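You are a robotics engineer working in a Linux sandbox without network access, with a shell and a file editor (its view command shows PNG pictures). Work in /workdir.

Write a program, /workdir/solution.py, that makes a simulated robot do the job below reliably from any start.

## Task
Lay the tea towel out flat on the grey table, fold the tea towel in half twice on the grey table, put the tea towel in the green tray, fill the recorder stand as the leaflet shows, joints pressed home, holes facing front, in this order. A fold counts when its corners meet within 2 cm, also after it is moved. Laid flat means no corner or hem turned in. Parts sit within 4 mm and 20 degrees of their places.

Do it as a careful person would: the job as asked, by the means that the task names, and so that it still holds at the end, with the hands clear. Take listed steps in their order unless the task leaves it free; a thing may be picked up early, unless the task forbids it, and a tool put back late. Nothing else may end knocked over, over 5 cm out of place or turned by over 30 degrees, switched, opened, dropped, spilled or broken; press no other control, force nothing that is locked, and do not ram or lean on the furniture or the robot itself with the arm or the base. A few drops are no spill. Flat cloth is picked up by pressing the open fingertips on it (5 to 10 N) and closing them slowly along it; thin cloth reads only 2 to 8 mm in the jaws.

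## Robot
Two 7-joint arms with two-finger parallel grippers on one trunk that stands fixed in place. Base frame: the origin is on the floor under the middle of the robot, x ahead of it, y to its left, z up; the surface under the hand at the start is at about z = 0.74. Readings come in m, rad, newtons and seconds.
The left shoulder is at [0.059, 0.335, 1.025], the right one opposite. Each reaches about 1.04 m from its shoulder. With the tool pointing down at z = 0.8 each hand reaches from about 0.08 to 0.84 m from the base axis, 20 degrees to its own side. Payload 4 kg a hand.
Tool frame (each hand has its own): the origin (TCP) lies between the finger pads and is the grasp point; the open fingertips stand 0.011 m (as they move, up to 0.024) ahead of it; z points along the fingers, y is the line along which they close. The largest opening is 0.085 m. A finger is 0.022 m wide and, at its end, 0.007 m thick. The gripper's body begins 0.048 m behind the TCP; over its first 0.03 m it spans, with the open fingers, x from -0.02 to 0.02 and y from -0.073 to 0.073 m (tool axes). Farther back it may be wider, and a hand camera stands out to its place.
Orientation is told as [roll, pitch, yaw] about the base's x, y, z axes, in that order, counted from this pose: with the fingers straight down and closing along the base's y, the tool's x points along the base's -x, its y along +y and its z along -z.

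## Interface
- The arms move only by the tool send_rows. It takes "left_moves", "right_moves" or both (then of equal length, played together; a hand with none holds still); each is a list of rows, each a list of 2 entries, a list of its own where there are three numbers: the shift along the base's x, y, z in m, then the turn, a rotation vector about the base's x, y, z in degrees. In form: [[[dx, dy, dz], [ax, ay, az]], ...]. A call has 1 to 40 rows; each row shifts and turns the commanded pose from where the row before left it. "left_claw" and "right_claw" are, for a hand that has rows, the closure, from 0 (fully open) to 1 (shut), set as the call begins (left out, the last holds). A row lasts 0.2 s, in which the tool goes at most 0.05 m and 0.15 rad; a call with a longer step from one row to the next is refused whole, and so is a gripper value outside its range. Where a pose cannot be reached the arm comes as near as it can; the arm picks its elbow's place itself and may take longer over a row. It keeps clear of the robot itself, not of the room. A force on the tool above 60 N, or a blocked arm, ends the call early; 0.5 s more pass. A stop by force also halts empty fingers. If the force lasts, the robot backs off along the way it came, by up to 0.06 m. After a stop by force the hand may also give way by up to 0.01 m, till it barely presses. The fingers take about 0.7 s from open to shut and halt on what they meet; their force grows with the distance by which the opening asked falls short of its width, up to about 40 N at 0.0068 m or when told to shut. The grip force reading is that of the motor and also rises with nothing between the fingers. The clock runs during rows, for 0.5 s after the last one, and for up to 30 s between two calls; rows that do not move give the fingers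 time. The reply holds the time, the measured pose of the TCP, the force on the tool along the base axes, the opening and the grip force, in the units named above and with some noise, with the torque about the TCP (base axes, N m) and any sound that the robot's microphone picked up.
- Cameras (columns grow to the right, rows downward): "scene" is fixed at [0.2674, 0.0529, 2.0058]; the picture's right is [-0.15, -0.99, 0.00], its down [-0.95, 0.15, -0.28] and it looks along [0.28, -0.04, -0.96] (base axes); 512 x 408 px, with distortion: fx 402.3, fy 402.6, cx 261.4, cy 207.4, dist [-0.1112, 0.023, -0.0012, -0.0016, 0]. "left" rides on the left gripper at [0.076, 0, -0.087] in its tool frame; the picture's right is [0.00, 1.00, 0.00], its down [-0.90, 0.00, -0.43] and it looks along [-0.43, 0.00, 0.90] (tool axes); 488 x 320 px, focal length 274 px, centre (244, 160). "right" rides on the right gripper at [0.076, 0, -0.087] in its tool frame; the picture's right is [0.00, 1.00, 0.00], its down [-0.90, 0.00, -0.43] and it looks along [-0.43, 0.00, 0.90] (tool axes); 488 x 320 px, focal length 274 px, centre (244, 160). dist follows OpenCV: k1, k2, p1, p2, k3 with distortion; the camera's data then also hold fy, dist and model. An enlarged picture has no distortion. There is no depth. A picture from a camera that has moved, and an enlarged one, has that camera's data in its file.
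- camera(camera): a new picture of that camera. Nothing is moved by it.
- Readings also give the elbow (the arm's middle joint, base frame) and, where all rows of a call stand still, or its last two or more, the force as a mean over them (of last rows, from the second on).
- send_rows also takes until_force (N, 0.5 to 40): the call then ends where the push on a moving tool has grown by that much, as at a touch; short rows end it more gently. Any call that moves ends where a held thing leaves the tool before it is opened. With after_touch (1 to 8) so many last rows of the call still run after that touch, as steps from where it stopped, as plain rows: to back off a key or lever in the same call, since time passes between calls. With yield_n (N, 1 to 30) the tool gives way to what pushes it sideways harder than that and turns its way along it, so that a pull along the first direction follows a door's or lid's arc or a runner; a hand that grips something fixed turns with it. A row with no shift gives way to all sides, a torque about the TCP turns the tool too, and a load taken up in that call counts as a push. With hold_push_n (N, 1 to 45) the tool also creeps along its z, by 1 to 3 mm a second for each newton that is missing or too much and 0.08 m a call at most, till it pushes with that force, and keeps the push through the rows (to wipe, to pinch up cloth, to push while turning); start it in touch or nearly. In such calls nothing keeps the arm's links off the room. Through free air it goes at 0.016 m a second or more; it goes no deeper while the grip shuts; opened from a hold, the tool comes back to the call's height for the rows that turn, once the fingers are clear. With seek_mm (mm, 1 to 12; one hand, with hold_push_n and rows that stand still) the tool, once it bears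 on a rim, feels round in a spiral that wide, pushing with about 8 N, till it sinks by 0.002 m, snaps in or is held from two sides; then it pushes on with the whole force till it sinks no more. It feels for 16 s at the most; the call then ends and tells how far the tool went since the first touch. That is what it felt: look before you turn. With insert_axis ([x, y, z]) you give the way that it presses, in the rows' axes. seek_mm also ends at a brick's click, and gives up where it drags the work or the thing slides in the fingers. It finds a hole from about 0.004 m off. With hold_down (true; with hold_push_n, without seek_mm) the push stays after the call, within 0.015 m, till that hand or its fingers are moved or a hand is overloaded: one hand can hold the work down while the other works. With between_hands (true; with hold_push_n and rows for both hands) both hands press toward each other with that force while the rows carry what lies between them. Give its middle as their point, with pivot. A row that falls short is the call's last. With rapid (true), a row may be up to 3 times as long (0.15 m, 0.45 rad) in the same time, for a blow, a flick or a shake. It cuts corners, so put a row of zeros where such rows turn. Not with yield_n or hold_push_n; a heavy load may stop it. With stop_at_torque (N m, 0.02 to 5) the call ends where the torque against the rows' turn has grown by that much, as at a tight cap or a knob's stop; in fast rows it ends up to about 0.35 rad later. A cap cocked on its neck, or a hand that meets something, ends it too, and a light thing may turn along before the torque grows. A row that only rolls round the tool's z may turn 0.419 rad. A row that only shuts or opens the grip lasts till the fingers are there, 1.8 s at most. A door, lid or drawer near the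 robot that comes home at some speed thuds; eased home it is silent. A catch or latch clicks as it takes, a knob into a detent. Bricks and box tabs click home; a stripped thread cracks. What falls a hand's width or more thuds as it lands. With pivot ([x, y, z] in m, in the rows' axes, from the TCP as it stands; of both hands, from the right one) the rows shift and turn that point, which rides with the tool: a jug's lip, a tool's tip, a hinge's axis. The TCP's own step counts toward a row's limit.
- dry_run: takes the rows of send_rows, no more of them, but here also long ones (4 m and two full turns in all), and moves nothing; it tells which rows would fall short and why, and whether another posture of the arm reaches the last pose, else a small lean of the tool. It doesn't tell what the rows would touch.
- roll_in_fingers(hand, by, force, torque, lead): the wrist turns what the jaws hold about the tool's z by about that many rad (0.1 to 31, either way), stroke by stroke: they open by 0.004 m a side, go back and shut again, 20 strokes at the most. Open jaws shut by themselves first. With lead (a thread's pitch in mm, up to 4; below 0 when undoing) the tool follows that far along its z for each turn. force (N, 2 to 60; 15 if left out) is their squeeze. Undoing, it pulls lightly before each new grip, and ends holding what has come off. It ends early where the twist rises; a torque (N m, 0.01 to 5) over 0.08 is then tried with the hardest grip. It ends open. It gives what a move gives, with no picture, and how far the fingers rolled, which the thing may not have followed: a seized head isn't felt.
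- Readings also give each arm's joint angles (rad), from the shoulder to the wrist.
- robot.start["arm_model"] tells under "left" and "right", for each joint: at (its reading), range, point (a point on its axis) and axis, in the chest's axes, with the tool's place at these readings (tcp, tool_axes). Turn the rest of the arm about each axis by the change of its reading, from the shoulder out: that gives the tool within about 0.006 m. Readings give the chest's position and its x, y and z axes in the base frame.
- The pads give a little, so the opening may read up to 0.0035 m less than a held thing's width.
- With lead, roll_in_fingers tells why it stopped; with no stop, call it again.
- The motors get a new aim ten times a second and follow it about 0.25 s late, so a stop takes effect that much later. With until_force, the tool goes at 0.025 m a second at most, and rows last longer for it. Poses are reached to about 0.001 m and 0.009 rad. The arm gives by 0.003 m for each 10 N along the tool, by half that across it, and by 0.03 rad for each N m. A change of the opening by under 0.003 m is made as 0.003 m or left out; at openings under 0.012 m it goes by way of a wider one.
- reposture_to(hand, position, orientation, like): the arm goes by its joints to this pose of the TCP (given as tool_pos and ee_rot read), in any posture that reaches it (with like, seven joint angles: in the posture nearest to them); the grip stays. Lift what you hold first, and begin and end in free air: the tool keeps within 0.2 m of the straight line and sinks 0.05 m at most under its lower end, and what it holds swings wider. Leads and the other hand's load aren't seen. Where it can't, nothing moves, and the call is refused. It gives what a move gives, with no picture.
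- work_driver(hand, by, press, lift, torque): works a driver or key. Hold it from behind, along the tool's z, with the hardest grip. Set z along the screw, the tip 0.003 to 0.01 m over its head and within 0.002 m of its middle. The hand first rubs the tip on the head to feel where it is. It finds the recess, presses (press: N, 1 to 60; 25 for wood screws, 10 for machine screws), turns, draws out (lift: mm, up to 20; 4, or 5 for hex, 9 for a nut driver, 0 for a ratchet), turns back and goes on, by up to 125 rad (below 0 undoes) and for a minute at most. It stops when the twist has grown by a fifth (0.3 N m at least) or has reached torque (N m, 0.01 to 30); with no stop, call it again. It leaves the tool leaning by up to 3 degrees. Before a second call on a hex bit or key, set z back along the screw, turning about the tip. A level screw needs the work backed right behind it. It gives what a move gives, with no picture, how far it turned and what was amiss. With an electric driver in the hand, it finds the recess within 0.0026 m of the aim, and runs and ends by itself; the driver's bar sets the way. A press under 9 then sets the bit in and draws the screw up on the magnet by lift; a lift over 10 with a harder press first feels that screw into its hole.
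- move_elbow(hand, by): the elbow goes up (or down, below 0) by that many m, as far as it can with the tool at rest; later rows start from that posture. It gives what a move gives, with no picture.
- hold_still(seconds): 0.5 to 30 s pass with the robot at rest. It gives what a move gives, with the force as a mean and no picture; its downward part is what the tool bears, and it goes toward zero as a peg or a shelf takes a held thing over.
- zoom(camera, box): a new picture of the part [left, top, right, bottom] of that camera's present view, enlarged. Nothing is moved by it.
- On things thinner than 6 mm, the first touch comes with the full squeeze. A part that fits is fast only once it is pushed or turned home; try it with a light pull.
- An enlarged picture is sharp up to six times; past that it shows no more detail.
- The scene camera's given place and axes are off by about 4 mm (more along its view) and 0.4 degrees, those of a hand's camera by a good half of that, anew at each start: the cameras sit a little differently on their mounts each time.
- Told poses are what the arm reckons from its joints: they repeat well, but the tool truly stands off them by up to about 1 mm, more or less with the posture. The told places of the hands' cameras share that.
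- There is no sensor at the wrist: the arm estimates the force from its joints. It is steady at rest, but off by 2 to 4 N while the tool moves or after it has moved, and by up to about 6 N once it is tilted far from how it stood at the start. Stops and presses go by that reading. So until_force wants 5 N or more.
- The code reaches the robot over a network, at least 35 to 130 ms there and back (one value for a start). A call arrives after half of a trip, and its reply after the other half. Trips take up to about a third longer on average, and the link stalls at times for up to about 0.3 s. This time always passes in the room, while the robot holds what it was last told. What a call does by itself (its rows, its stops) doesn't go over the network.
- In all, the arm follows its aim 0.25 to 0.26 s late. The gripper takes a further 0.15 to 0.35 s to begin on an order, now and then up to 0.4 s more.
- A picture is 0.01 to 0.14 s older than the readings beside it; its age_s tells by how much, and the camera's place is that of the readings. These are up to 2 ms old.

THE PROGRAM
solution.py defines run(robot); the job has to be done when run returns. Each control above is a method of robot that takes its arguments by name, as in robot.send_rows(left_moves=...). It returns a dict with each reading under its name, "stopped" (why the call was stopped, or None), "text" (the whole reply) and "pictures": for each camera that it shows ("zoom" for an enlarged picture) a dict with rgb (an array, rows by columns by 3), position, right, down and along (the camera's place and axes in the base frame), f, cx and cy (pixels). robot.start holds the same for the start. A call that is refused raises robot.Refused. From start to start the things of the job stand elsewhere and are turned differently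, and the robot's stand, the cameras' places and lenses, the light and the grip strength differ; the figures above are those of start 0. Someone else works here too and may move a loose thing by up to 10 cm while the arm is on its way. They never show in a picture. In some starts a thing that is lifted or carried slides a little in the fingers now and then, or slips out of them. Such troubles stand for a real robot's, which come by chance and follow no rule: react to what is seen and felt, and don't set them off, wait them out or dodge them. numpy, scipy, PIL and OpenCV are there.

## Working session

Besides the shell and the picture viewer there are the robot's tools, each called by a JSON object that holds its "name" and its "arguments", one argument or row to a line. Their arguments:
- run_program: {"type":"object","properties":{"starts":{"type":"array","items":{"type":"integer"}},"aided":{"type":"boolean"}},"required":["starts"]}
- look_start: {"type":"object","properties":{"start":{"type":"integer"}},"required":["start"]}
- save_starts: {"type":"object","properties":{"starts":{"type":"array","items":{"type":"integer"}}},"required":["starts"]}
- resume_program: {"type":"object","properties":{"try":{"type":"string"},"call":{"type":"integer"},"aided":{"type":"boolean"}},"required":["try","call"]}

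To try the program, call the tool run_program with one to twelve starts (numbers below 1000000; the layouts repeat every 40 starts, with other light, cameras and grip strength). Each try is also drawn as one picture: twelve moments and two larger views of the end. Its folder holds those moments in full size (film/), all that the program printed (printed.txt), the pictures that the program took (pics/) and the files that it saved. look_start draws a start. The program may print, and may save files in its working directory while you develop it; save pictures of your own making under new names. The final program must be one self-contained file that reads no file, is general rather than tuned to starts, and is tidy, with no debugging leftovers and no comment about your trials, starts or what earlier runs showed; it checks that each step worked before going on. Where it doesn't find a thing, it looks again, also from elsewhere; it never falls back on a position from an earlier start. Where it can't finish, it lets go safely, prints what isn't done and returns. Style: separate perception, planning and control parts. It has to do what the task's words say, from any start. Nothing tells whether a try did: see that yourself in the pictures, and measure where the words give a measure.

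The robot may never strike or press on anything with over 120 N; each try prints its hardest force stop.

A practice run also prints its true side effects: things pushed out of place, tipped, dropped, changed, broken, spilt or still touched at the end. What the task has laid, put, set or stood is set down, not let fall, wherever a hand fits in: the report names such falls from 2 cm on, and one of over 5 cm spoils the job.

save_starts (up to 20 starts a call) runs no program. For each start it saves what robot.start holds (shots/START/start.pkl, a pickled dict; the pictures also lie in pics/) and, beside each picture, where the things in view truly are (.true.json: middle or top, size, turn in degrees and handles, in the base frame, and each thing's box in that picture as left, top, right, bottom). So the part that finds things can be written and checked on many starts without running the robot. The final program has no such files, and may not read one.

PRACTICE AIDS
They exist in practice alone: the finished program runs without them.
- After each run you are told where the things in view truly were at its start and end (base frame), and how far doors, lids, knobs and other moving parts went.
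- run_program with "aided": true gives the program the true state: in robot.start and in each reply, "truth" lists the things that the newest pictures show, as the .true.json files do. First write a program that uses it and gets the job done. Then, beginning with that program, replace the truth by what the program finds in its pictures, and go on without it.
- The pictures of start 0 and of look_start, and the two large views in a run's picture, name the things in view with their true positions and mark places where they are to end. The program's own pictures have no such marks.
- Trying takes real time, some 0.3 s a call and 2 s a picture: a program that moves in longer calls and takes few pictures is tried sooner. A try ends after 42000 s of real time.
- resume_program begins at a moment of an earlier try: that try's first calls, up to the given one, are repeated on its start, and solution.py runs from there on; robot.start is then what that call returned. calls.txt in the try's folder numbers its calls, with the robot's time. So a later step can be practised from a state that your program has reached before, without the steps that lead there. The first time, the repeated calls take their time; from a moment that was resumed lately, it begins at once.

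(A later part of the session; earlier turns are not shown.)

```bash
cd /workdir && cat src/30_towel.py src/70_arms.py src/75_survey.py
```

```text
TOWEL_SIZE = np.array([0.39, 0.292])
HALF_SIZE = TOWEL_SIZE * [0.5, 1]
QUARTER_SIZE = TOWEL_SIZE[::-1] / 2
STRIPES = 7
OUTER_STRIPES = (0.024, 0.033)
STRIPE_WIDTH = 0.011
CLOTH_Z = TABLE_Z + 0.002


@dataclass(eq=False)
class Corner:
    """A tip of the towel's outline; `sharp` tells how like a flat corner it is, and is None for a place on a straight hem."""
    tip: np.ndarray
    inward: float
    sharp: float = None
    height: float = 0.0


@dataclass(eq=False)
class Sheet:
    """Four straight sides fitted to the towel's outline; `fault` is how far the outline strays from them."""
    corners: np.ndarray
    fault: float

    @property
    def middles(self):
        """The middles of the far, left, near and right side."""
        return (self.corners + np.roll(self.corners, 1, 0)) / 2

    @property
    def frame(self):
        """The middle, with its y axis through the middles of the left and right side."""
        _, left, _, right = self.middles
        return Frame((left + right) / 2, bearing(left - right) - 90)

    @property
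    def size(self):
        far, left, near, right = self.middles
        return np.array([length(far - near), length(left - right)])

    @property
    def sides(self):
        return np.linalg.norm(self.corners - np.roll(self.corners, 1, 0), axis=1)

    def unbent(self, depth):
        """The sheet with its near side, which droops, where it would be if it were level."""
        far, near = self.corners[[0, 3]], self.corners[[1, 2]]
        return replace(self, corners=np.array([far[0], *(far + depth * unit(near - far)), far[1]]))

    def measures(self, size, less, more):
        """Whether it is a clean oblong whose sides fall short of a size, or exceed it, by no more than given."""
        over = np.sort(self.sides) - np.sort(np.tile(size, 2))
        return -less < over.min() and over.max() < more and self.fault < 0.8 * less


class Towel:
    """The towel as a picture from above shows it; a second picture gives the heights of its tips."""

    def __init__(self, pictures, frame, aside=None, z=CLOTH_Z, step=0.001):
        self.above, self.aside = pictures[0], aside
        self.grid = Grid(frame, (0.7, 0.7), step)
        self.yellow = mosaic(pictures, self.grid, 'yellow', z)
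        cloth = cv2.morphologyEx((self.yellow > 0.5).astype(np.uint8), cv2.MORPH_OPEN, self.grid.disc(0.003))
        joined = cv2.morphologyEx(cloth, cv2.MORPH_CLOSE, self.grid.disc(0.024))
        labels, count = ndimage.label(joined)
        sizes = ndimage.sum(joined, labels, range(count + 1))
        self.mask = ndimage.binary_fill_holes((labels == np.argmax(sizes)) & (joined > 0))
        self.area = self.mask.sum() * step ** 2
        self.openness = self.area / TOWEL_SIZE.prod()
        if self.area > 0.005:
            self.yellow *= cv2.dilate(self.mask.astype(np.uint8), self.grid.disc(0.007))
            line = max(cv2.findContours(self.mask.astype(np.uint8), cv2.RETR_EXTERNAL, cv2.CHAIN_APPROX_NONE)[0], key=len)
            self.outline = self.grid.world(line[:, 0, ::-1])
            self.centre = self.grid.world(ndimage.center_of_mass(self.mask))

    def sheet(self):
        frame = self.grid.frame
        frame = Frame(self.centre, frame.angle + wrap(cv2.minAreaRect(self.outline.astype(np.float32))[2] - frame.angle, 45))
        points, lines = frame.local(self.outline), []
        scaled = points / np.abs(points).max(0)
        for angle in range(0, 360, 90):
            out, along = heading(angle), heading(angle + 90)
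            side = points[scaled @ out > 1.1 * np.abs(scaled @ along)]
            slope, offset = np.polyfit(side @ along, side @ out, 1) if len(side) > 5 else (0, 0)
            lines.append([*(out - slope * along), -offset])
        crossings = np.cross(lines, np.roll(lines, -1, 0))
        corners = frame.world(crossings[:, :2] / crossings[:, 2:])
        rim = np.concatenate([np.linspace(a, b, 200) for a, b in zip(corners, np.roll(corners, 1, 0))])
        apart = np.linalg.norm(rim[:, None] - self.outline, axis=2)
        return Sheet(corners, float(max(apart.min(0).max(), apart.min(1).max())))

    def bluntness(self):
        """How far the cloth falls short of each corner of its sheet."""
        return np.linalg.norm(self.sheet().corners[:, None] - self.outline, axis=2).min(1)

    def skew(self):
        """How much longer the diagonal from the far left tip is than the other; its tips curl up, and so seem farther out."""
        tips = self.outline[np.argmax(self.sheet().frame.local(self.outline) @ [[1, -1, -1, 1], [1, 1, -1, -1]], 0)]
        return length(tips[0] - tips[2]) - length(tips[1] - tips[3]) - 0.004

    def is_open(self):
        return self.openness > 0.94 and self.sheet().measures(TOWEL_SIZE, 0.04, 0.02)

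    def is_flat(self):
        return self.openness > 0.96 and self.sheet().measures(TOWEL_SIZE, 0.012, 0.018)

    def lies_like(self, other):
        """Whether its outline is much the same as that of an earlier view."""
        apart = np.linalg.norm(self.outline[::4, None] - other.outline[::4], axis=2)
        return max(apart.min(0).max(), apart.min(1).max()) < 0.022

    def corner_match(self, frame, turn, stripe):
        """How like a flat corner the cloth looks, with its first stripe that far from the side; 1 at best.

        The frame points inward from the tip; `turn` is 1 where a short hem ends, going anticlockwise, and -1 where it begins.
        """
        steps = np.arange(-0.011, 0.044, 0.002)
        along, across = np.meshgrid(steps, steps, indexing='ij')
        inside = (along > 0) & (across > 0)
        off_stripe = np.abs(across - stripe) - STRIPE_WIDTH / 2
        yellow = self.grid.read(self.yellow, Frame(frame.origin, frame.angle - 45 * turn).world(np.stack([along, turn * across], -1)))
        near_tip = along + across < 0.024
        faults = [1 - yellow[inside & (off_stripe > 0.001)].mean(), 1 - yellow[inside & near_tip].mean(),
                  yellow[inside & (off_stripe < -0.001)].mean(), yellow[across < 0].mean(), yellow[along < 0].mean()]
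        return 1 - float(np.dot(faults, [1, 0.5, 0.5, 1, 1]))

    def raised(self, place):
        """The point on the line of sight through a place at which both pictures show the same cloth."""
        if self.aside is None:
            return at_height(place, CLOTH_Z)
        patch = at_height(Grid(Frame(place, 0), (0.024, 0.024), 0.001).points, CLOTH_Z)
        first, pixels = self.above.sample(self.above.like('yellow'), patch)[0], self.above.pixels(patch)

        def misfit(z):
            second, seen = self.aside.sample(self.aside.like('yellow'), self.above.on_plane(pixels, z))
            return np.abs(first - second).mean() if seen.all() else 1.0

        return self.above.on_plane(self.above.pixels(at_height(place, CLOTH_Z)), min(np.arange(0, 0.05, 0.002) + TABLE_Z, key=misfit))

    def corner(self, tip, inward, turn):
        fits = []
        for stripe, more in itertools.product(OUTER_STRIPES, (-12, 12)):
            frame = polished(Frame(tip, inward + more), lambda f: self.corner_match(f, turn, stripe), 0.003, 6)[0]
            fits.append((frame if length(frame.origin - tip) < 0.012 else Frame(tip, inward), turn, stripe))
        fit = max(fits, key=lambda fit: self.corner_match(*fit))
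        point, inward = self.raised(fit[0].world([0.005, 0])), fit[0].angle
        return Corner(point[:2] - 0.005 * heading(inward), inward, self.corner_match(*fit), point[2] - TABLE_Z)

    def tips(self):
        """The outline's pointed places, as their number in it and their inward direction."""
        line, span = self.outline, int(0.014 / self.grid.step)
        back, ahead = unit(np.roll(line, span, 0) - line), unit(np.roll(line, -span, 0) - line)
        bend = np.degrees(np.arctan2(ahead[:, 0] * back[:, 1] - ahead[:, 1] * back[:, 0], -(back * ahead).sum(1)))
        bend = ndimage.gaussian_filter1d(bend, 2, mode='wrap')
        peaks = np.flatnonzero((bend == ndimage.maximum_filter1d(bend, 2 * span, mode='wrap')) & (bend > 30))
        return [(i, bearing(ahead[i] - back[i]) + 90) for i in peaks]

    def stripe_ends(self):
        """1 at each place of the outline where a stripe runs out, and below 0 where one runs along it."""
        along = unit(np.roll(self.outline, -6, 0) - np.roll(self.outline, 6, 0))
        white = self.grid.read(self.yellow, self.outline + 0.004 * along[:, ::-1] * [-1, 1]) < 0.5
        marks = np.zeros(len(white))
        for run, in ndimage.find_objects(ndimage.label(white)[0]):
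            size = (run.stop - run.start) * self.grid.step
            marks[(run.start + run.stop) // 2] = float(size > 0.003) if size < 0.022 else -size / 0.04
        return marks

    def corners(self):
        """Each tip taken as either end of a short hem, by its number in the outline and that end."""
        return {(i, turn): self.corner(self.outline[i], inward, turn) for i, inward in self.tips() for turn in (-1, 1)}

    def hems(self):
        """Pairs of tips, anticlockwise, with how like the ends of a short hem they are and whether all of it shows."""
        corners, marks, pairs = self.corners(), self.stripe_ends(), []
        for i, j in itertools.permutations({i for i, _ in corners}, 2):
            first, last = corners[i, -1], corners[j, 1]
            between = np.arange(i, i + (j - i) % len(marks)) % len(marks)
            way, chord = cv2.arcLength(self.outline[between][::5].astype(np.float32), False), length(first.tip - last.tip)
            if 0.105 < chord < 0.32:
                stripes = marks[between].sum()
                merit = first.sharp + last.sharp - 0.2 * abs(stripes - STRIPES) - 10 * max(0, way - 0.31, 0.15 - chord)
                whole = way > 0.25 and merit > (0.65 if stripes > STRIPES - 0.5 and way < 0.307 else 1.28)
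                pairs.append((first, last, merit, whole))
        return pairs

    def along_hem(self, corner, turn):
        """A place on the short hem that leads from a corner, well before the outline bends away from it."""
        start = np.argmin(np.linalg.norm(self.outline - corner.tip, axis=1))
        points = self.outline[(start - turn * np.arange(8, 300, 8)) % len(self.outline)]
        chords = np.linalg.norm(points[1:] - points[0], axis=1)
        straight = np.cumsum(np.linalg.norm(np.diff(points, axis=0), axis=1)) < chords + 0.008
        i = min(np.argmax(chords > np.clip(chords[straight].max() - 0.05, 0.16, 0.22)) + 1, len(points) - 2)
        return Corner(points[i], bearing(points[i + 1] - points[i - 4]) - 90 * turn)

# ============================================================================
# Control
# ============================================================================

STILL = [[0, 0, 0], [0, 0, 0]]


class Arms:
    """Moves the hands through poses and takes their pictures."""

    def __init__(self, robot):
        self.robot, self.now = robot, robot.start
        self.mount = {hand: np.zeros(6) for hand in HANDS}
        self.grey = {hand: None for hand in HANDS}
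        self.samples = {hand: [] for hand in HANDS}
        self.chains = {hand: Chain(robot.start['arm_model'][hand], robot.start['chest position']) for hand in HANDS}
        self.walls = room_blocks(Frame(np.array([1.0, 0.12]), 0))
        self.heard = ''
        self.calls = 0  # DBG

    def call(self, control, **arguments):
        try:
            return control(**arguments)
        except self.robot.Refused as refusal:
            raise Trouble(f'the robot refused: {refusal}') from refusal

    def pose(self, hand):
        axes = Rotation.from_euler('xyz', self.now[hand + '_ee_rot']).as_matrix() @ DOWN_AXES
        pose = Pose.of(self.now[hand + '_tool_pos'], axes)
        roll = np.degrees(self.now[hand + '_joint angles'][6])
        return Pose.of(pose.p, axes, middle_yaw(hand, pose) - SIDE[hand] * roll)

    def gap(self, hand):
        return self.now[hand + '_finger_gap']

    def force(self, hand):
        return np.array(self.now[hand + '_ft_force'])

    def rows(self, legs, step):
        """Rows that take the hands together through legs, each a dict of poses by hand."""
        at = {hand: self.pose(hand) for hand in legs[0]}
        rows = {hand: [] for hand in at}
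        for leg in legs:
            count = int(max(max(length(leg[h].p - at[h].p) / step, at[h].turn_to(leg[h]) / 8) for h in at)) + 1
            for hand in at:
                way = [at[hand].toward(leg[hand], t) for t in np.linspace(0, 1, count + 1)]
                rows[hand] += [[(b.p - a.p).tolist(), Rotation.from_matrix(b.axes @ a.axes.T).as_rotvec(degrees=True).tolist()]
                               for a, b in zip(way, way[1:])]
            at = leg
        return rows

    def send(self, rows, opening=None, **options):
        for first in range(0, len(next(iter(rows.values()))), 40):
            moves = {hand + '_moves': own[first:first + 40] for hand, own in rows.items()}
            claws = {hand + '_claw': float(np.clip(1 - opening / WIDEST, 0, 1)) for hand in rows if opening is not None}
            self.now = self.call(self.robot.send_rows, **moves, **claws, **options)
            self.heard += str(self.now.get('heard') or '')
            self.calls += 1; self.truth = {**getattr(self, 'truth', {}), **{t['name']: t for t in self.now.get('truth') or []}}  # DBG
            log(f"   #{self.calls} t{self.now['time_s']:.0f}", *[f"{h[0]}{self.pose(h)} F{self.now[h + '_ft_force']} g{self.gap(h)} e{np.round(self.now[h + '_elbow'], 2).tolist()}" for h in rows], *options.values(), self.now.get('heard', ''), (self.now['stopped'] or '').split(':')[-1][:50], *[l for l in self.now['text'].splitlines() if 'leant' in l or 'first touch' in l])  # DBG
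            if getattr(self, 'watch', 0): log('      C', *[(np.array(t['own_corners']) * 1000 - [0, 0, 740]).round().astype(int).tolist() + [t['top_z']] for t in self.now.get('truth') or [] if t['name'] == 'tea towel'])  # DBG
            if self.now['stopped']:
                break
        return self.now['stopped']

    def move(self, *legs, step=0.045, rest=0, **options):
        """Moves through the legs; returns why the move was stopped, if it was."""
        return self.send({hand: rows + [STILL] * rest for hand, rows in self.rows(legs, step).items()}, **options)

    def arrived(self, leg, within=0.006):
        return all(length(self.pose(hand).p - pose.p) < within and self.pose(hand).turn_to(pose) < 600 * within
                   for hand, pose in leg.items())

    def go(self, *legs, step=0.045, **options):
        """A move through free air that has to arrive; an elbow that swings aside is raised on the way."""
        rows, least = self.rows(legs, step), 0
        while any(rows.values()):
            safe = {hand: self.chains[hand].safe_rows(self.now[hand + '_joint angles'], own, self.walls)
                    for hand, own in rows.items()}
            hand = min(safe, key=safe.get)
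            count = max(safe[hand], least)
            if count and self.send({hand: own[:count] for hand, own in rows.items()}, **options):
                raise Trouble(self.now['stopped'])
            rows = {hand: own[count:] for hand, own in rows.items()}
            if rows[hand]:
                least = 1 if self.raise_elbow(hand) else 5
        if not self.arrived(legs[-1]):
            if not self.arrived(legs[-1], 0.03) or self.move(legs[-1], step=step) or not self.arrived(legs[-1]):
                log('SHORT', legs[-1], [l for l in self.now['text'].splitlines() if 'short' in l])  # DBG
                raise Trouble('a hand did not get where it was sent')

    def raise_elbow(self, hand):
        """Returns whether the elbow went up."""
        pose = dict(position=self.now[hand + '_tool_pos'], orientation=self.now[hand + '_ee_rot'])
        with contextlib.suppress(Trouble):
            for angles in self.chains[hand].raising(self.now[hand + '_joint angles']):
                self.calls += 1; t0 = self.now['time_s']; q0 = self.now[hand + '_joint angles']  # DBG
                self.now = self.call(self.robot.reposture_to, hand=hand, like=angles.tolist(), **pose)
                log('   elbow', hand, q0[2], angles[2], np.abs(angles - self.now[hand + '_joint angles']).max(), 'dev', length(self.chains[hand].joints((angles + q0) / 2)[0][7] - self.chains[hand].joints(angles)[0][7]), self.now['time_s'] - t0, *[l for l in self.now['text'].splitlines() if 'leant' in l])  # DBG
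                if self.now['stopped']:
                    break
        return abs(self.now[hand + '_joint angles'][2]) < 0.5

    def stay(self, hands, rows=1, **options):
        return self.send({hand: [STILL] * rows for hand in hands}, **options)

    def tune(self, hand, pictures):
        """Learns from these pictures and earlier ones how a camera sits and how it shows grey."""
        self.samples[hand] = self.samples[hand][:5] + pictures
        self.mount[hand] = mount_error(self.samples[hand])
        self.grey[hand] = table_grey(self.samples[hand][:5])

    def tuned(self, hand, data):
        return Picture(data, self.mount[hand], self.grey[hand])

    def picture(self, hand):
        reply = self.call(self.robot.camera, camera=hand)
        self.keep(hand, reply)  # DBG
        return self.tuned(hand, reply['pictures'][hand])

    def close_up(self, hand, target, size):
        """An enlarged picture that shows at least `size` about the target."""
        seen = (self.pose(hand).local(target) - CAMERA_IN_TOOL) @ turned([0, -1, 0], CAMERA_TILT)
        half = PICTURE_SIZE / 2 * np.clip(FOCAL * size / seen[2] / PICTURE_SIZE[1], 1 / 6, 1)
        middle = np.clip(PICTURE_SIZE / 2 + FOCAL * np.array([seen[1], -seen[0]]) / seen[2], half, PICTURE_SIZE - half)
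        reply = self.call(self.robot.zoom, camera=hand, box=[round(value) for value in (*(middle - half), *(middle + half))])
        self.keep(hand, reply)  # DBG
        return self.tuned(hand, reply['pictures']['zoom'])

    def keep(self, hand, reply):  # DBG
        self.calls += 1; self.truth = {**getattr(self, 'truth', {}), **{t['name']: t for t in reply.get('truth') or []}}  # DBG
        KEEP.append(dict(next(iter(reply['pictures'].values())), hand=hand, call=self.calls, truth=self.truth, mount=self.mount.get(hand), grey=self.grey.get(hand), poses={h: (self.pose(h).p, self.pose(h).yaw, self.pose(h).lean, self.gap(h)) for h in HANDS}))  # DBG


SURVEY_VIEWS = [((0.6, 0.33), 80, 20, 0.48), ((0.6, 0.1), 280, 25, 0.5), ((0.68, 0.28), 180, 0, 0.5),
                ((0.45, 0.28), 180, 0, 0.5)]
SECOND_VIEWS = [((0.62, 0.4), 180, 0, 0.58), ((0.7, 0.16), 180, -8, 0.56), ((0.42, 0.2), 180, 0, 0.58)]
REST = {hand: Pose([0.45, 0.4 * SIDE[hand], 1.13], 180 + 90 * SIDE[hand]) for hand in HANDS}


def look_round(arms, views):
    """Pictures by both hands; each view is given for the left hand, and the right one mirrors it."""
    pictures = {hand: [] for hand in HANDS}
    for (x, y), yaw, tilt, distance in views:
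        arms.go({hand: eye([x, y * SIDE[hand], TABLE_Z], 180 + (yaw - 180) * SIDE[hand], tilt, distance) for hand in HANDS})
        for hand in HANDS:
            pictures[hand].append(arms.picture(hand))
    return pictures


def survey(arms):
    """Tunes the hand cameras and finds the table and the large things on it."""
    for hand in HANDS:
        arms.raise_elbow(hand)
    arms.go({hand: arms.pose(hand).at_z(1.1) for hand in HANDS}, opening=WIDEST)
    pictures = []
    for hand, own in look_round(arms, SURVEY_VIEWS).items():
        arms.tune(hand, own + [Picture(arms.robot.start['pictures'][hand])])
        pictures += [arms.tuned(hand, picture.data) for picture in own]
    for again in (True, False):
        table = find_table(pictures)
        things = [table and find(pictures, table) for find in (find_tray, find_leaflet, find_stand, find_board)]
        log('survey', table, things)  # DBG
        if None not in things:
            arms.walls = room_blocks(table)
            return Scene(table, *things)
        if again:
            pictures = sum(look_round(arms, SECOND_VIEWS).values(), [])
    raise Trouble('the table, tray, leaflet, stand or board was not found')


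class Worker:
    """What the two jobs share: getting a hand about the table and looking at things."""

    def __init__(self, arms, scene):
        self.arms, self.scene = arms, scene

    def obstacles(self, hand, but=None):
        return self.scene.obstacles(but) + [OtherHand(self.arms.pose(OTHER[hand]))]

    def travel(self, hand, goal, balls=None, but=None, **options):
        balls = hand_balls(WIDEST) if balls is None else balls
        way = route(hand, self.arms.pose(hand), goal, balls, self.obstacles(hand, but))
        if way is None:
            raise Trouble('there is no clear way for the hand')
        self.arms.go(*({hand: pose} for pose in way), **options)

    def look(self, hand, target, yaw, tilt, distance, size=None, screens=()):
        """A picture of the target by an empty hand, enlarged to a thing's size if that is given."""
        pose = viewpoint(hand, target, yaw, tilt, distance, self.obstacles(hand), screens)
        if pose is None:
            return None
        self.travel(hand, pose, opening=WIDEST)
        return self.arms.picture(hand) if size is None else self.arms.close_up(hand, target, size)
```

```bash
cd /workdir && cat src/60_cloth.py
```

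```text
FINGERTIP = 0.022
TOUCH_Z = TABLE_Z + 0.029
PINCH_OPENING = 0.052
CORNER_INSET = 0.047
HEM_INSET = 0.035
CREASE_INSET = {'left': 0.022, 'right': 0.013}
CREASE_OPENING = 0.044
RIDGE = 0.014
SCOOP_OPENING = 0.072
SCOOP_LEAN = 60
NIP_OPENING = 0.036
DRAG_OPENING = 0.066
TIP_INSET = 0.018
HEM_MARGIN = 0.028
OFF_EDGE = 0.022
ELBOW_ROOM = 0.25
TOUCHING = TOUCH_Z - TABLE_Z - FINGERTIP


@dataclass(eq=False)
class Stack:
    """The folded towel: how far it may jut out over the table's edge, and how deep its corners are gripped there."""
    size: np.ndarray
    layers: int
    overhang: float
    depth: float


HALF, QUARTER = Stack(HALF_SIZE, 2, 0.022, 0.019), Stack(QUARTER_SIZE, 4, 0.025, 0.025)


def towel_lane(scene):
    """The frame, on the table's front edge, of a strip beside the stand and the leaflet that takes the open towel."""
    table = scene.table
    things = ((scene.stand, STAND_SIZE), (scene.leaflet, LEAFLET_SIZE + 0.02), (scene.board, BOARD_SIZE + 0.08))
    free_from = max(table.local(frame.corners(size))[:, 1].max() for frame, size in things)
    spare = table.local(tray_berth(table).origin)[1] - TRAY_SIZE[1] / 2 - TOWEL_SIZE[1] - free_from
    for margin in np.minimum((0.07, 0.055, 0.04), spare / 2):
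        lane = Frame(table.world([-TABLE_SIZE[0] / 2, free_from + margin + TOWEL_SIZE[1] / 2]), table.angle)
        if length(lane.world(TOWEL_SIZE * [1, -0.42]) - SHOULDER['right'][:2]) < 0.77:
            break
    return lane


def tray_berth(table):
    """Where the tray waits, at the table's left end, while the towel needs the room."""
    x, y = (TABLE_SIZE - TRAY_SIZE - [0.07, 0.03]) / 2
    return Frame(table.world([np.clip(0.73 - table.world([0, y])[0], -x, x), y]), table.angle)


def tray_slide(frames):
    """Poses of the left hand on the tray's left rim, all with one lean, for the tray in each of the frames."""
    for lean in sorted(range(-30, 45, 2), key=abs):
        poses = [Pose(at_height(frame.world([0, TRAY_SIZE[1] / 2 - 0.0015]), TRAY_RIM_Z + 0.007), frame.angle + 180,
                      lean * heading(frame.angle)) for frame in frames]
        if all(in_reach('left', pose) and in_reach('left', pose.backed(0.05)) for pose in poses):
            return poses
    raise Trouble('the tray is out of reach')


def arm_balls(hand, pose, opening):
    """Balls that fill the forearm and the hand, save the fingertips."""
    balls = hand_balls(opening)
    return np.concatenate([placed(balls[balls[:, 2] < -0.01], pose), forearm_balls(hand, pose)])


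def room_for(hand, pose, opening, obstacles):
    """The clearance of the arm in the pose and on the way down to it."""
    balls = arm_balls(hand, pose, opening)
    return clearance(np.concatenate([balls, balls - 0.07 * np.r_[pose.axes[:, 2], 0]]), obstacles)


def room_between(leg, opening):
    left, right = (arm_balls(hand, leg[hand], opening) for hand in HANDS)
    return float((np.linalg.norm(left[:, None, :3] - right[:, :3], axis=2) - left[:, 3:] - right[:, 3]).min())


def beside(left, right):
    """The left hand's pose, moved aside as far as the right arm needs to come and go."""
    return left.shifted([0, max(0, ELBOW_ROOM - (left.p[1] - right.p[1]))])


def pinch_pose(hand, place, yaw, obstacles=(), near_lean=0):
    """A pose with both fingertips on the table, either side of the place; None if there is none."""
    for more in sorted(range(-44, 45, 2), key=abs):
        pose = Pose(at_height(place, TOUCH_Z), yaw, (near_lean + more) * heading(yaw))
        if in_reach(hand, pose) and room_for(hand, pose, PINCH_OPENING, obstacles) > 0.008:
            return pose
    return None


def tip_pose(hand, point, yaw, obstacles=(), ways=(0,), near_lean=0):
    """A pose with the shut fingertips at the point, leaned no more than need be; None if there is none."""
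    outward = bearing(np.asarray(point) - SHOULDER[hand])
    for lean, way in itertools.product(sorted(range(-50, 71, 2), key=abs), ways):
        pose = Pose(point, yaw, lean * heading(outward + way) + near_lean * heading(yaw)).backed(FINGERTIP)
        if in_reach(hand, pose) and (not obstacles or room_for(hand, pose, 0, obstacles) > 0.01):
            return pose
    return None


def hem_line(lane):
    """How far along the lane a hem may lie for the hands to stand nearly upright on its corners."""
    return next((x for x in np.arange(0.38, 0.28, -0.01) if length(lane.world([x, -0.12]) - SHOULDER['right'][:2]) < 0.73), 0.28)


@dataclass(eq=False)
class Grip:
    """A pinch at the towel's edge: the pose, the way into the cloth, and that way, the yaw and the lean in the lane."""
    pose: Pose
    inward: float
    laid_inward: float
    laid_yaw: float
    lean: float

    @property
    def place(self):
        """Where the fingertips meet."""
        return self.pose.backed(-FINGERTIP).p[:2] + PINCH_OPENING / 2 * heading(self.inward)


def edge_grip(hand, corner, laid_inward, laid_yaw, obstacles):
    inset, lean = (HEM_INSET, 20) if corner.sharp is None else (CORNER_INSET, 0)
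    pose = pinch_pose(hand, corner.tip + inset * heading(corner.inward), laid_yaw + wrap(corner.inward - laid_inward), obstacles, lean)
    return pose and Grip(pose, corner.inward, laid_inward, laid_yaw, lean)


@dataclass(eq=False)
class Hem:
    """Two tips of the towel, by the hand that takes each; `facing` is 1 for a far hem and -1 for a near one."""
    corners: dict
    facing: int
    merit: float
    whole: bool

    @property
    def span(self):
        return length(self.corners['left'].tip - self.corners['right'].tip)

    @property
    def surer(self):
        """The hand whose tip is more likely a true corner."""
        return max(HANDS, key=lambda hand: self.corners[hand].sharp - 0.1 * SIDE[hand])

    @property
    def frame(self):
        """The middle between the tips, facing away from the robot."""
        left, right = (self.corners[hand].tip for hand in HANDS)
        return Frame((left + right) / 2, wrap(bearing(left - right) - 90))

    def is_pleated(self):
        return self.span < 0.275 and sum(corner.sharp for corner in self.corners.values()) > 1.1

    def place_on(self, lane):
        """How far along the lane it lies, and how far askew."""
        return lane.local(self.frame.origin)[0], wrap(self.frame.angle - lane.angle)

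    def ends_open(self, towel, lane):
        """Whether it is the end of a towel that lies more or less open along the lane."""
        return towel.openness > 0.5 and abs(self.place_on(lane)[1]) < 30

    def lies_ready(self, towel, lane):
        return self.ends_open(towel, lane) and self.place_on(lane)[0] < hem_line(lane) + 0.07

    def diagonal(self, hand):
        """The way into the cloth from a corner of the straight hem, in its frame."""
        return -SIDE[hand] * (90 + 45 * self.facing)

    def home(self, lane):
        """Its frame when the towel lies open on the lane."""
        return Frame(lane.world([HEM_MARGIN + TOWEL_SIZE[0] * (self.facing > 0), 0]), lane.angle)

    def has_room(self, goal):
        """Whether drawing the hem to the goal takes it away from the rest of the towel."""
        if self.whole:
            return self.facing * goal.local(self.frame.origin)[0] < 0.06
        x, y = goal.local(self.corners[self.surer].tip)
        return self.facing * x < 0.04 and SIDE[self.surer] * y + self.facing * x < 0.02

    def making_room(self, goal, centre, turn):
        """Where the towel's centre has to go, as it is turned, for the hem to have room."""
        point, place = (self.frame.origin, [0, 0]) if self.whole else (self.corners[self.surer].tip, [-0.05 * self.facing, 0])
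        return goal.world(place) - Frame(np.zeros(2), turn).world(point - centre)

    def grips(self, towel, obstacles):
        """Pinches along the corners' diagonals, or on the hem short of a corner that is hidden; None if there is no room."""
        grips = {}
        for hand, corner in self.corners.items():
            if self.whole or hand == self.surer:
                grips[hand] = edge_grip(hand, corner, self.diagonal(hand), 180 - 45 * self.facing * SIDE[hand], obstacles)
            else:
                place = towel.along_hem(self.corners[self.surer], -SIDE[hand] * self.facing)
                grips[hand] = edge_grip(hand, place, 90 + 90 * self.facing, 180 + 90 * SIDE[hand], obstacles)
        if None in grips.values():
            return None
        shut = {hand: grip.pose.shifted(PINCH_OPENING / 2 * heading(grip.inward)) for hand, grip in grips.items()}
        return grips if room_between(shut, 0) > 0.003 else None

    def straightening(self, goal, obstacles):
        """Legs for fingertips that press on the sure corners and draw the hem straight near the goal; None if there are none."""
        goals = (Frame(goal.world([0, aside]), goal.angle) for aside in (0, -0.02, 0.02))
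        return next(filter(None, (self.drawing(goal, obstacles) for goal in goals)), None)

    def drawing(self, goal, obstacles):
        start, ways = self.frame, {}
        for hand in HANDS if self.whole else [self.surer]:
            corner, inward = self.corners[hand], self.diagonal(hand)
            inset, turn = TIP_INSET + min(corner.height, 0.02) / 2, np.clip(wrap(start.angle + inward - corner.inward), -50, 50)
            ways[hand] = np.linspace((*start.local(corner.tip + inset * heading(corner.inward)), 180 - turn),
                                     (*([0, SIDE[hand] * TOWEL_SIZE[1] / 2] + inset * heading(inward)), 180), 5)
        legs = []
        for i, (*place, angle) in enumerate(np.linspace((*start.origin, start.angle), (*goal.origin, goal.angle), 5)):
            legs.append({hand: tip_pose(hand, at_height(Frame(np.array(place), angle).world(way[i, :2]), TABLE_Z + TOUCHING),
                                        angle + way[i, 2], obstacles, (0, -30, 30)) for hand, way in ways.items()})
        return None if any(None in leg.values() or (self.whole and room_between(leg, 0) < 0.03) for leg in legs) else legs

    def stroking(self, hand, obstacles):
        """Legs for an upright fingertip that strokes its end of the hem outward while the other holds it; None if there are none."""
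        def pose(own, out):
            place = self.frame.world([-0.013 * self.facing, SIDE[own] * out])
            return tip_pose(own, at_height(place, TABLE_Z + TOUCHING), self.frame.angle + 180 + 90 * SIDE[own], obstacles, (0, -30, 30))

        held = np.clip(self.span / 2 - 0.022, 0.056, 0.08)
        legs = [{OTHER[hand]: pose(OTHER[hand], held), hand: pose(hand, 0.056)}, {hand: pose(hand, TOWEL_SIZE[1] - self.span / 2)}]
        return legs if all(own and length(own.lean) < 13 for leg in legs for own in leg.values()) else None


def short_hems(towel, lane):
    """The likeliest far hem and near hem on the table, by the way they face."""
    hems = []
    for first, last, merit, whole in towel.hems:
        hem = Hem({'left': last, 'right': first}, 1, merit + 2 * whole, whole)
        if abs(wrap(hem.frame.angle - lane.angle - 15)) > 90:
            hem = replace(hem, corners={'left': first, 'right': last}, facing=-1)
        if lane.local([first.tip, last.tip])[:, 0].max() > 0.008:
            hems.append(replace(hem, merit=hem.merit - (abs(wrap(hem.frame.angle - lane.angle - 25)) > 80)))
    return {hem.facing: hem for hem in sorted(hems, key=lambda hem: hem.merit)}


def any_corner(towel, lane, obstacles):
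    """A grip on the most corner-like tip that a hand can pinch and carry, by that hand."""
    corners = sorted(towel.corners().values(), key=lambda corner: -corner.sharp)
    for corner, hand, laid_yaw in itertools.product(corners, HANDS, (90, 270)):
        grips = {hand: edge_grip(hand, corner, 180, laid_yaw, obstacles)}
        if grips[hand] and laying(grips, 1, lane):
            return grips
    raise Trouble('no corner of the towel can be reached')


def ironing(sheet, corner, obstacles, height=0.001, sweep=0.06):
    """Legs for fingertips that go out along a corner's diagonal, just clear of the cloth; None if there are none."""
    hand, tip = HANDS[corner // 2], sheet.corners[corner]
    inward = bearing(unit(sheet.corners[[corner - 1, corner - 3]] - tip).sum(0))
    poses = [tip_pose(hand, at_height(tip + inset * heading(inward), TABLE_Z + TOUCHING), 180 + wrap(inward + 90, 90), obstacles,
                      (0, -30, 30)) for inset in (sweep, 0.004)]
    return None if None in poses else [{hand: pose.shifted(UP * (height + 0.011 * heading(length(pose.lean))[1]))} for pose in poses]


def squaring(towel, obstacles):
    """Legs for two fingertips that stretch the shorter diagonal, farther than it springs back; None if there are none."""
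    skew = towel.skew()
    left, right = towel.sheet().corners[[1, 3] if skew > 0 else [0, 2]]
    along, legs = unit(left - right), []
    for inset in (0.045, 0.045 - 0.35 * (abs(skew) + 0.01)):
        legs.append({hand: tip_pose(hand, at_height(corner - SIDE[hand] * inset * along, TABLE_Z + TOUCHING), 180, obstacles,
                                    (0, -30, 30)) for hand, corner in zip(HANDS, (left, right))})
    return None if any(None in leg.values() for leg in legs) else legs


def dragging(start, goal, turn, obstacles):
    """Legs for one open hand that presses on cloth, slides it to the goal and turns it; None if there are none."""
    options = []
    for hand, yaw in itertools.product(HANDS, range(60, 301, 30)):
        way = np.linspace((*start, yaw - turn / 2), (*goal, yaw + turn / 2), 5)
        poses = [pinch_pose(hand, row[:2], row[2], obstacles) for row in way]
        if None not in poses:
            effort = max(length(pose.lean) for pose in poses) + abs(yaw - 180) / 30 + 5 * (hand == 'right')
            options.append((effort, [{hand: pose} for pose in poses]))
    return min(options, key=lambda option: option[0])[1] if options else None


def holding(frame, height, grips, obstacles):
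    """Poses on a frame's y axis, tipped about it no more than need be; `grips` holds each hand's y, yaw and lean along y."""
    for pitch in sorted(range(-36, 37, 3), key=abs) if height > TOUCHING else [0]:
        leg = {}
        for hand, (y, yaw, lean) in grips.items():
            pose = Pose(at_height(frame.world([0, y]), TABLE_Z + FINGERTIP + height), frame.angle + yaw, lean * frame.axes[1])
            leg[hand] = Pose.of(pose.p, turned(at_height(frame.axes[1], 0.0), pitch) @ pose.axes, pose.yaw)
        if all(in_reach(*item) for item in leg.items()) and (len(leg) == 1 or room_between(leg, DRAG_OPENING) > 0.02) \
                and all(room_for(*item, DRAG_OPENING, obstacles) > 0.012 for item in leg.items()):
            return leg
    return None


def folding(sheet, lane, obstacles):
    """Legs that take up the ends of the middle line, let the halves hang, and draw them onto the lane over the table's edge."""
    crease, hang = sheet.frame, HALF_SIZE[0] - RIDGE
    inward = -0.07 * crease.axes[0] * (crease.origin[0] > 0.5)
    across = np.linspace((*(crease.origin + inward), crease.angle), (*lane.world([-OFF_EDGE, 0]), lane.angle), 5)
    end = max(hang + 0.04, 0.49 - lane.origin[0])
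    way = [(-OFF_EDGE, 0.014), (end - 0.01, 0.012), (end, 0.03)]
    stations = [(crease, TOUCHING), (crease, 0.05), *((Frame(row[:2], row[2]), hang + 0.025) for row in across),
                *((Frame(lane.world([x, 0]), lane.angle), height) for x, height in way)]
    for right_lean, left_lean, left_yaw in itertools.product((0, 8, 16), (0, -8, 8), (270, 90)):
        legs = []
        for frame, height in stations:
            left, right = (sheet.size[1] / 2 - CREASE_INSET[hand] - 0.002 * (height > TOUCHING) for hand in HANDS)
            legs.append(holding(frame, height, {'left': (left, left_yaw, left_lean), 'right': (-right, 270, right_lean)}, obstacles))
        if None not in legs:
            return legs
    raise Trouble('the middle of the towel is out of reach')


def side_pose(hand, frame, point, roll=0, lean=45, opening=0):
    """A hand that leans in from its own side of a frame, with its lower fingertip at a point: x, y and height.

    It leans farther than asked where its wrist would come too near the shoulder.
    """
    for more in range(16):
        pose = Pose(at_height(frame.world(point[:2]), TABLE_Z + point[2]), frame.angle + 180 + SIDE[hand] * roll,
                    -SIDE[hand] * (lean + more) * frame.axes[1])
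        pose = pose.shifted(pose.axes @ [0, SIDE[hand] * opening / 2, -finger_reach(opening)])
        if wrist_span(hand, pose) > 0.285:
            break
    return pose


def ledge(table, from_y):
    """The first place, going left along the table's front edge, at which the left hand can get under a corner that juts out."""
    for y in np.linspace(from_y, 0.32, 16):
        frame = Frame(table.world([-TABLE_SIZE[0] / 2, y]), table.angle)
        if length(side_pose('left', frame, (-QUARTER.overhang, -0.015, 0)).lean) < 48.5:
            break
    return frame


def at_ledge(edge, stack):
    """The middle of a folded towel whose near left corner juts out at the ledge."""
    return edge.world(stack.size[::-1] * [0.5, -0.5] - [stack.overhang, 0])


def scooping(edge, depth):
    """Poses that lift an overhanging corner on the lower finger, and poses by opening that shut the upper finger on it.

    The cloth clings to the finger, which would bunch it up by going far in over the table.
    """
    held = (-0.015, -depth, 0.009)
    way = [(-0.02, y, height) for y, height in ((0.018, 0.05), (0.018, -0.031), (0.003 - depth, -0.031), (0.003 - depth, 0.004))]
    return ([side_pose('left', edge, point, 0, SCOOP_LEAN, SCOOP_OPENING) for point in way + [held]],
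            {opening: side_pose('left', edge, held, 0, SCOOP_LEAN, opening) for opening in (0.054, 0.037, 0.022, 0.01, 0)})


def turning(half, goal, holder, obstacles):
    """Legs that slide the halved towel round, the left hand pressing on it and the right one, at `holder`, gripping its crease."""
    legs = []
    for *origin, angle in np.linspace((*half.origin, half.angle), (*goal.origin, goal.angle), 7):
        frame = Frame(np.array(origin), angle)
        right = Pose.of(at_height(frame.world(half.local(holder.p)), holder.p[2]), turned(UP, angle - half.angle) @ holder.axes)
        legs.append({'left': pinch_pose('left', frame.world([0, 0.105]), angle + 270, obstacles), 'right': right})
    if any(leg['left'] is None for leg in legs):
        raise Trouble('the halved towel cannot be turned')
    return legs


def flipping(edge, tips, ends):
    """Legs that turn the near end of the towel over onto the far one; the fingertips go from `tips` to the x in `ends`."""
    way = [(0.07, 0.035, 40, 52, 5), (0.28, 0.083, 75, 62, 18), (0.54, 0.122, 100, 65, 26), (0.78, 0.096, 130, 60, 32),
           (0.91, 0.052, 158, 50, 37), (0.96, 0.02, 176, 45, 40), (1, 0.018, 178, 45, 40)]
    legs = []
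    for part, height, roll, *leans in way:
        outward = 0.004 * part - 0.001 - 0.008 * heading(roll)[1]
        legs.append({hand: side_pose(hand, edge, (x + part * (ends[hand] - x), y + SIDE[hand] * outward, height), roll, lean)
                     for (hand, (x, y)), lean in zip(tips.items(), leans)})
    return legs


def pitched(hand, pose):
    """The pose, tipped about the edge of its fingertips no more than the arm needs."""
    for pitch in sorted(range(-70, 71, 2), key=abs):
        option = Pose.of(pose.backed(-FINGERTIP).p, pose.axes @ turned([1, 0, 0], pitch), pose.yaw).backed(FINGERTIP)
        wrist = option.backed(WRIST_TO_TCP).p - SHOULDER[hand]
        if length(wrist) < 0.7 and forearm_to(wrist) @ option.axes[:, 2] > -0.2:
            return option
    raise Trouble('the tray is out of reach')


def nipping(edge, corner):
    """The right hand's pose astride the overhanging end of the second crease, and by how much that end juts out too far."""
    x, y = edge.local(corner) + [0.026, 0.016]
    return Pose(at_height(edge.world([max(x, 0.002) - NIP_OPENING / 2, y]), TOUCH_Z + 0.003), edge.angle + 90), max(-0.002 - x, 0)


def stowing(edge, tips, shift):
    """Legs that lift the folded towel by its hems, held at `tips`, till it hangs, and lay it down again `shift` away.

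    The left hand lies nearly level while the towel hangs, or it would twist the corners.
    """
    way = [(0, 0.02, 0.05, 25, 54), (0, 0.09, 0.14, 60, 72), (0, 0.16, 0.19, 80, 78), (0, 0.18, 0.245, 85, 80),
           (1, 0.205, 0.245, 85, 80), (1, 0.21, 0.2, 85, 80), (1, 0.125, 0.17, 70, 77), (1, 0.065, 0.13, 55, 72),
           (1, 0.022, 0.075, 30, 56), (1, -0.004, 0.025, 0, 33)]
    legs = []
    for part, ahead, height, roll, lean in way:
        left, right = (tips[hand] + part * shift + [ahead, 0] for hand in HANDS)
        behind = (right[0] - left[0]) * heading(-roll)
        poses = {'left': side_pose('left', edge, (*left, height), roll, lean),
                 'right': Pose(at_height(edge.world([left[0] + behind[0], right[1]]), TABLE_Z + height + behind[1]),
                               edge.angle + 90).backed(FINGERTIP)}
        legs.append({hand: pitched(hand, pose) for hand, pose in poses.items()})
    return legs


def laying(grips, facing, lane):
    """Legs that lift the grips until the towel hangs free, and lay it the way that the hem faces; None if there are none.

    Where a part of the hem hangs loose beyond a grip, the hands drift the other way, so that it trails. They touch
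    down going backward, or the tips that hang from the fingers would be swept under.
    """
    places = [grip.place for grip in grips.values()]
    width = length(places[0] - places[-1])
    drift = sum(SIDE[hand] * (width / 2 - 0.1) for hand, grip in grips.items() if grip.lean)

    def pose(hand, lean, x, height):
        place = lane.world([x, SIDE[hand] * width / 2 + drift * max(1 - height / 0.13, -1)])
        yaw = lane.angle + grips[hand].laid_yaw
        return tip_pose(hand, at_height(place, TABLE_Z + height), yaw, near_lean=lean) if height else pinch_pose(hand, place, yaw, (), lean)

    if facing > 0:
        x = hem_line(lane) - 0.05
        way = [(x - 0.06, 0.22), (x - 0.12, 0.4), (-OFF_EDGE, 0.4), *np.linspace((-OFF_EDGE, 0.27), (x - 0.08, 0.05), 4),
               (x + 0.018, 0.04), (x, 0)]
    else:
        way = [(0.16, 0.22), (0.3, 0.4), (0.52, 0.38), *np.linspace((0.45, 0.31), (0.18, 0.05), 4), (0.092, 0.04), (0.11, 0)]
    for apart in (0, 4, 8, 12, 18):
        leans = {hand: grip.lean - apart * SIDE[hand] * np.sign(heading(grip.laid_yaw)[1]) for hand, grip in grips.items()}
        legs = [{hand: pose(hand, lean, *station) for hand, lean in leans.items()} for station in way]
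        if all(None not in leg.values() and (len(leg) == 1 or room_between(leg, 0) > 0) for leg in legs):
            return legs
    return None
```

```bash
cd /workdir/dev && cat ed.py pk.py | head -80; ls ../runs | tail -40; for s in 285 297 317; do echo == $s; grep -n "TROUBLE\|NOTE \[" ../runs/110_start$s/log.txt | head -20; done
```

```text
def sub(f,a,b,n=1):
    import glob
    f=glob.glob('/workdir/src/'+f+'*')[0]; t=open(f).read(); assert t.count(a)>=1 and (n==0 or t.count(a)==n),(f,t.count(a),a[:60]); open(f,'w').write(t.replace(a,b))
def between(f,a,b,new):
    import glob
    f=glob.glob('/workdir/src/'+f+'*')[0]; t=open(f).read(); i=t.index(a); j=t.index(b,i+1) if b else len(t); open(f,'w').write(t[:i]+new+t[j:])
import pickle,sys,cv2,numpy as np
def mont(ims,cols,out='a',sc=1,labels=None):
    ims=[np.ascontiguousarray(i) for i in ims]
    if sc!=1: ims=[cv2.resize(i,None,fx=sc,fy=sc,interpolation=cv2.INTER_AREA if sc<1 else cv2.INTER_CUBIC) for i in ims]
    H=max(i.shape[0] for i in ims);W=max(i.shape[1] for i in ims); rows=(len(ims)+cols-1)//cols
    M=np.zeros((rows*H,min(cols,len(ims))*W,3),np.uint8)
    for k,i in enumerate(ims):
        i=i.copy()
        if labels is not None: cv2.putText(i,str(labels[k]),(3,14),0,0.5,(255,255,0),1)
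        M[k//cols*H:k//cols*H+i.shape[0],k%cols*W:k%cols*W+i.shape[1]]=i
    cv2.imwrite(f'/workdir/view/{out}.png',M[:,:,::-1]); print(M.shape)
def views(run): return pickle.load(open(f'/workdir/runs/{run}/views.pkl','rb'))
105_start182
105_start189
106_start182
107_start179
108_start182
108_start201
108_start203
108_start204
108_start205
108_start206
108_start207
108_start208
108_start209
108_start210
108_start211
108_start212
109_start246
109_start255
109_start256
109_start258
109_start260
109_start261
109_start262
109_start263
109_start264
109_start265
109_start272
109_start274
110_start280
110_start281
110_start285
110_start288
110_start292
110_start293
110_start294
110_start297
110_start299
110_start310
110_start313
110_start317
== 285
539:TROUBLE the corners have come apart
1517:TROUBLE the corners have come apart
1524:NOTE ['the towel does not lie folded in the tray and the tray is not back in its place (the corners have come apart)'] CALLS 806
1898:NOTE ['the towel does not lie folded in the tray and the tray is not back in its place (the corners have come apart)'] CALLS 1122
== 297
493:TROUBLE the corners have come apart
1173:TROUBLE carrying stopped in row 34 (right hand): the held thing left the tool; the commanded pose is now the measured one
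1184:TROUBLE the corners have come apart
1560:TROUBLE the towel does not lie flat
1567:NOTE ['the towel does not lie folded in the tray and the tray is not back in its place (the towel does not lie flat)'] CALLS 831
1797:TROUBLE stopped in row 4 (right hand): the held thing left the tool; the commanded pose is now the measured one
1918:TROUBLE it did not go in
1934:TROUBLE it is not where it was seen
2038:NOTE ['the towel does not lie folded in the tray and the tray is not back in its place (the towel does not lie flat)'] CALLS 1224
== 317
394:TROUBLE the corners have come apart
926:NOTE [] CALLS 504
1085:TROUBLE its holes do not face front
1296:TROUBLE it has been moved
1362:NOTE [] CALLS 874
```

```bash
cd /workdir/dev; for p in "285 539" "285 1517" "297 493" "297 1184" "317 394"; do set -- $p; echo == $1; sed -n "$(($2-44)),$2p" ../runs/110_start$1/log.txt | grep -o " l[^r]*g[-0-9.e]*\|TROUBLE.*" | grep -o "g[-0-9.e]*$\|TROUBLE.*" | tr '\n' ' '; echo; done; sed -n 530,539p ../runs/110_start285/log.txt | cut -c1-330
```

```text
== 285
g0.0718 g0.0718 g0.0718 g0.054 g0.0372 g0.022 g0.0099 g0.0042 g0.0357 g0.0357 g0.0361 g0.0247 g0.0122 g0.0019 g0.0019 g0.0034 g0.0019 g0.0034 g0.0019 g0.0034 g0.0019 g0.0034 g0.0019 g0.0247 g0.0247 g0.0247 g0.0247 TROUBLE the corners have come apart 
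== 285
g0.0726 g0.0726 g0.0726 g0.0543 g0.0372 g0.0224 g0.0103 g0.0046 g0.0357 g0.0357 g0.0365 g0.0224 g0.0099 g0.0027 g0.0023 g0.0046 g0.0023 g0.0046 g0.0023 g0.0034 g0.0023 g0.0034 g0.0023 g0.0247 g0.0251 g0.0247 g0.0251 TROUBLE the corners have come apart 
== 297
g0.0724 g0.0724 g0.0543 g0.0373 g0.0224 g0.0105 g0.0043 g0.0356 g0.0397 g0.0397 g0.0397 g0.0297 g0.02 g0.01 g0.0032 g0.0027 g0.0041 g0.0027 g0.0041 g0.0027 g0.0041 g0.0027 g0.0035 g0.0027 g0.0248 g0.0248 g0.0243 g0.0248 TROUBLE the corners have come apart 
== 297
g0.0721 g0.0721 g0.0721 g0.054 g0.0373 g0.0219 g0.01 g0.0043 g0.0356 g0.0356 g0.0356 g0.0235 g0.0116 g0.0027 g0.0024 g0.0035 g TROUBLE carrying stopped in row 34 (right hand): the held thing left the tool; the commanded pose is now the measured one g0.0035 g0.0008 g0.0035 g0.0008 g0.0035 g0.0008 g0.0248 g0.0248 g0.0248 g0.0248 TROUBLE the corners have come apart 
== 317
g0.0724 g0.0724 g0.0724 g0.0544 g0.0373 g0.0223 g0.0104 g0.0043 g0.036 g0.036 g0.0364 g0.0223 g0.0101 g0.0029 g0.0023 g0.0043 g0.0023 g0.0036 g0.0023 g0.0036 g0.0023 g0.0036 g0.0023 g0.0248 g0.0252 g0.0248 g0.0252 TROUBLE the corners have come apart 
      C [[858, 76, 248], [858, 77, 251], [859, 79, 248], [858, 75, 247], 0.991]
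   #289 t675 l<[0.8581, 0.0786, 0.9883] y281 l82@-71> F[-0.9, -0.4, -2.0] g0.0034 e[0.46, 0.36, 1.14] r<[0.8527, -0.0428, 0.985] y90 l40@-0> F[-2.6, 3.4, 0.1] g0.0019 e[0.36, -0.14, 1.26]  
      C [[858, 77, 248], [858, 77, 252], [859, 80, 248], [858, 75, 248], 0.992]
   #292 t682 l<[0.6572, 0.0724, 0.7875] y180 l34@-90> F[-0.7, -2.0, -0.5] g0.0034 e[0.41, 0.25, 1.24] r<[0.6722, -0.0415, 0.786] y90 l0@45> F[-1.4, 4.3, 0.7] g0.0019 e[0.4, -0.15, 1.2]  
      C [[656, 72, 45], [652, 71, 46], [656, 71, 48], [658, 72, 44], 0.788]
   #293 t683 l<[0.6565, 0.0804, 0.7809] y180 l33@-90> F[-0.8, 1.3, 0.8] g0.0247 e[0.41, 0.25, 1.24] r<[0.6667, -0.0455, 0.7877] y89 l0@-75> F[-1.1, 1.8, -1.1] g0.0247 e[0.39, -0.15, 1.21]  
      C [[654, 84, 34], [651, 82, 36], [653, 80, 36], [655, 86, 30], 0.776]
   #294 t685 l<[0.6567, 0.1235, 0.8484] y180 l33@-90> F[-1.4, 0.8, -0.4] g0.0247 e[0.39, 0.27, 1.28] r<[0.6661, -0.046, 0.8678] y89 l0@-75> F[-1.4, 0.5, -1.8] g0.0247 e[0.38, -0.16, 1.24]  
      C [[647, 93, 9], [647, 93, 11], [650, 89, 13], [648, 92, 5], 0.763]
TROUBLE the corners have come apart
```

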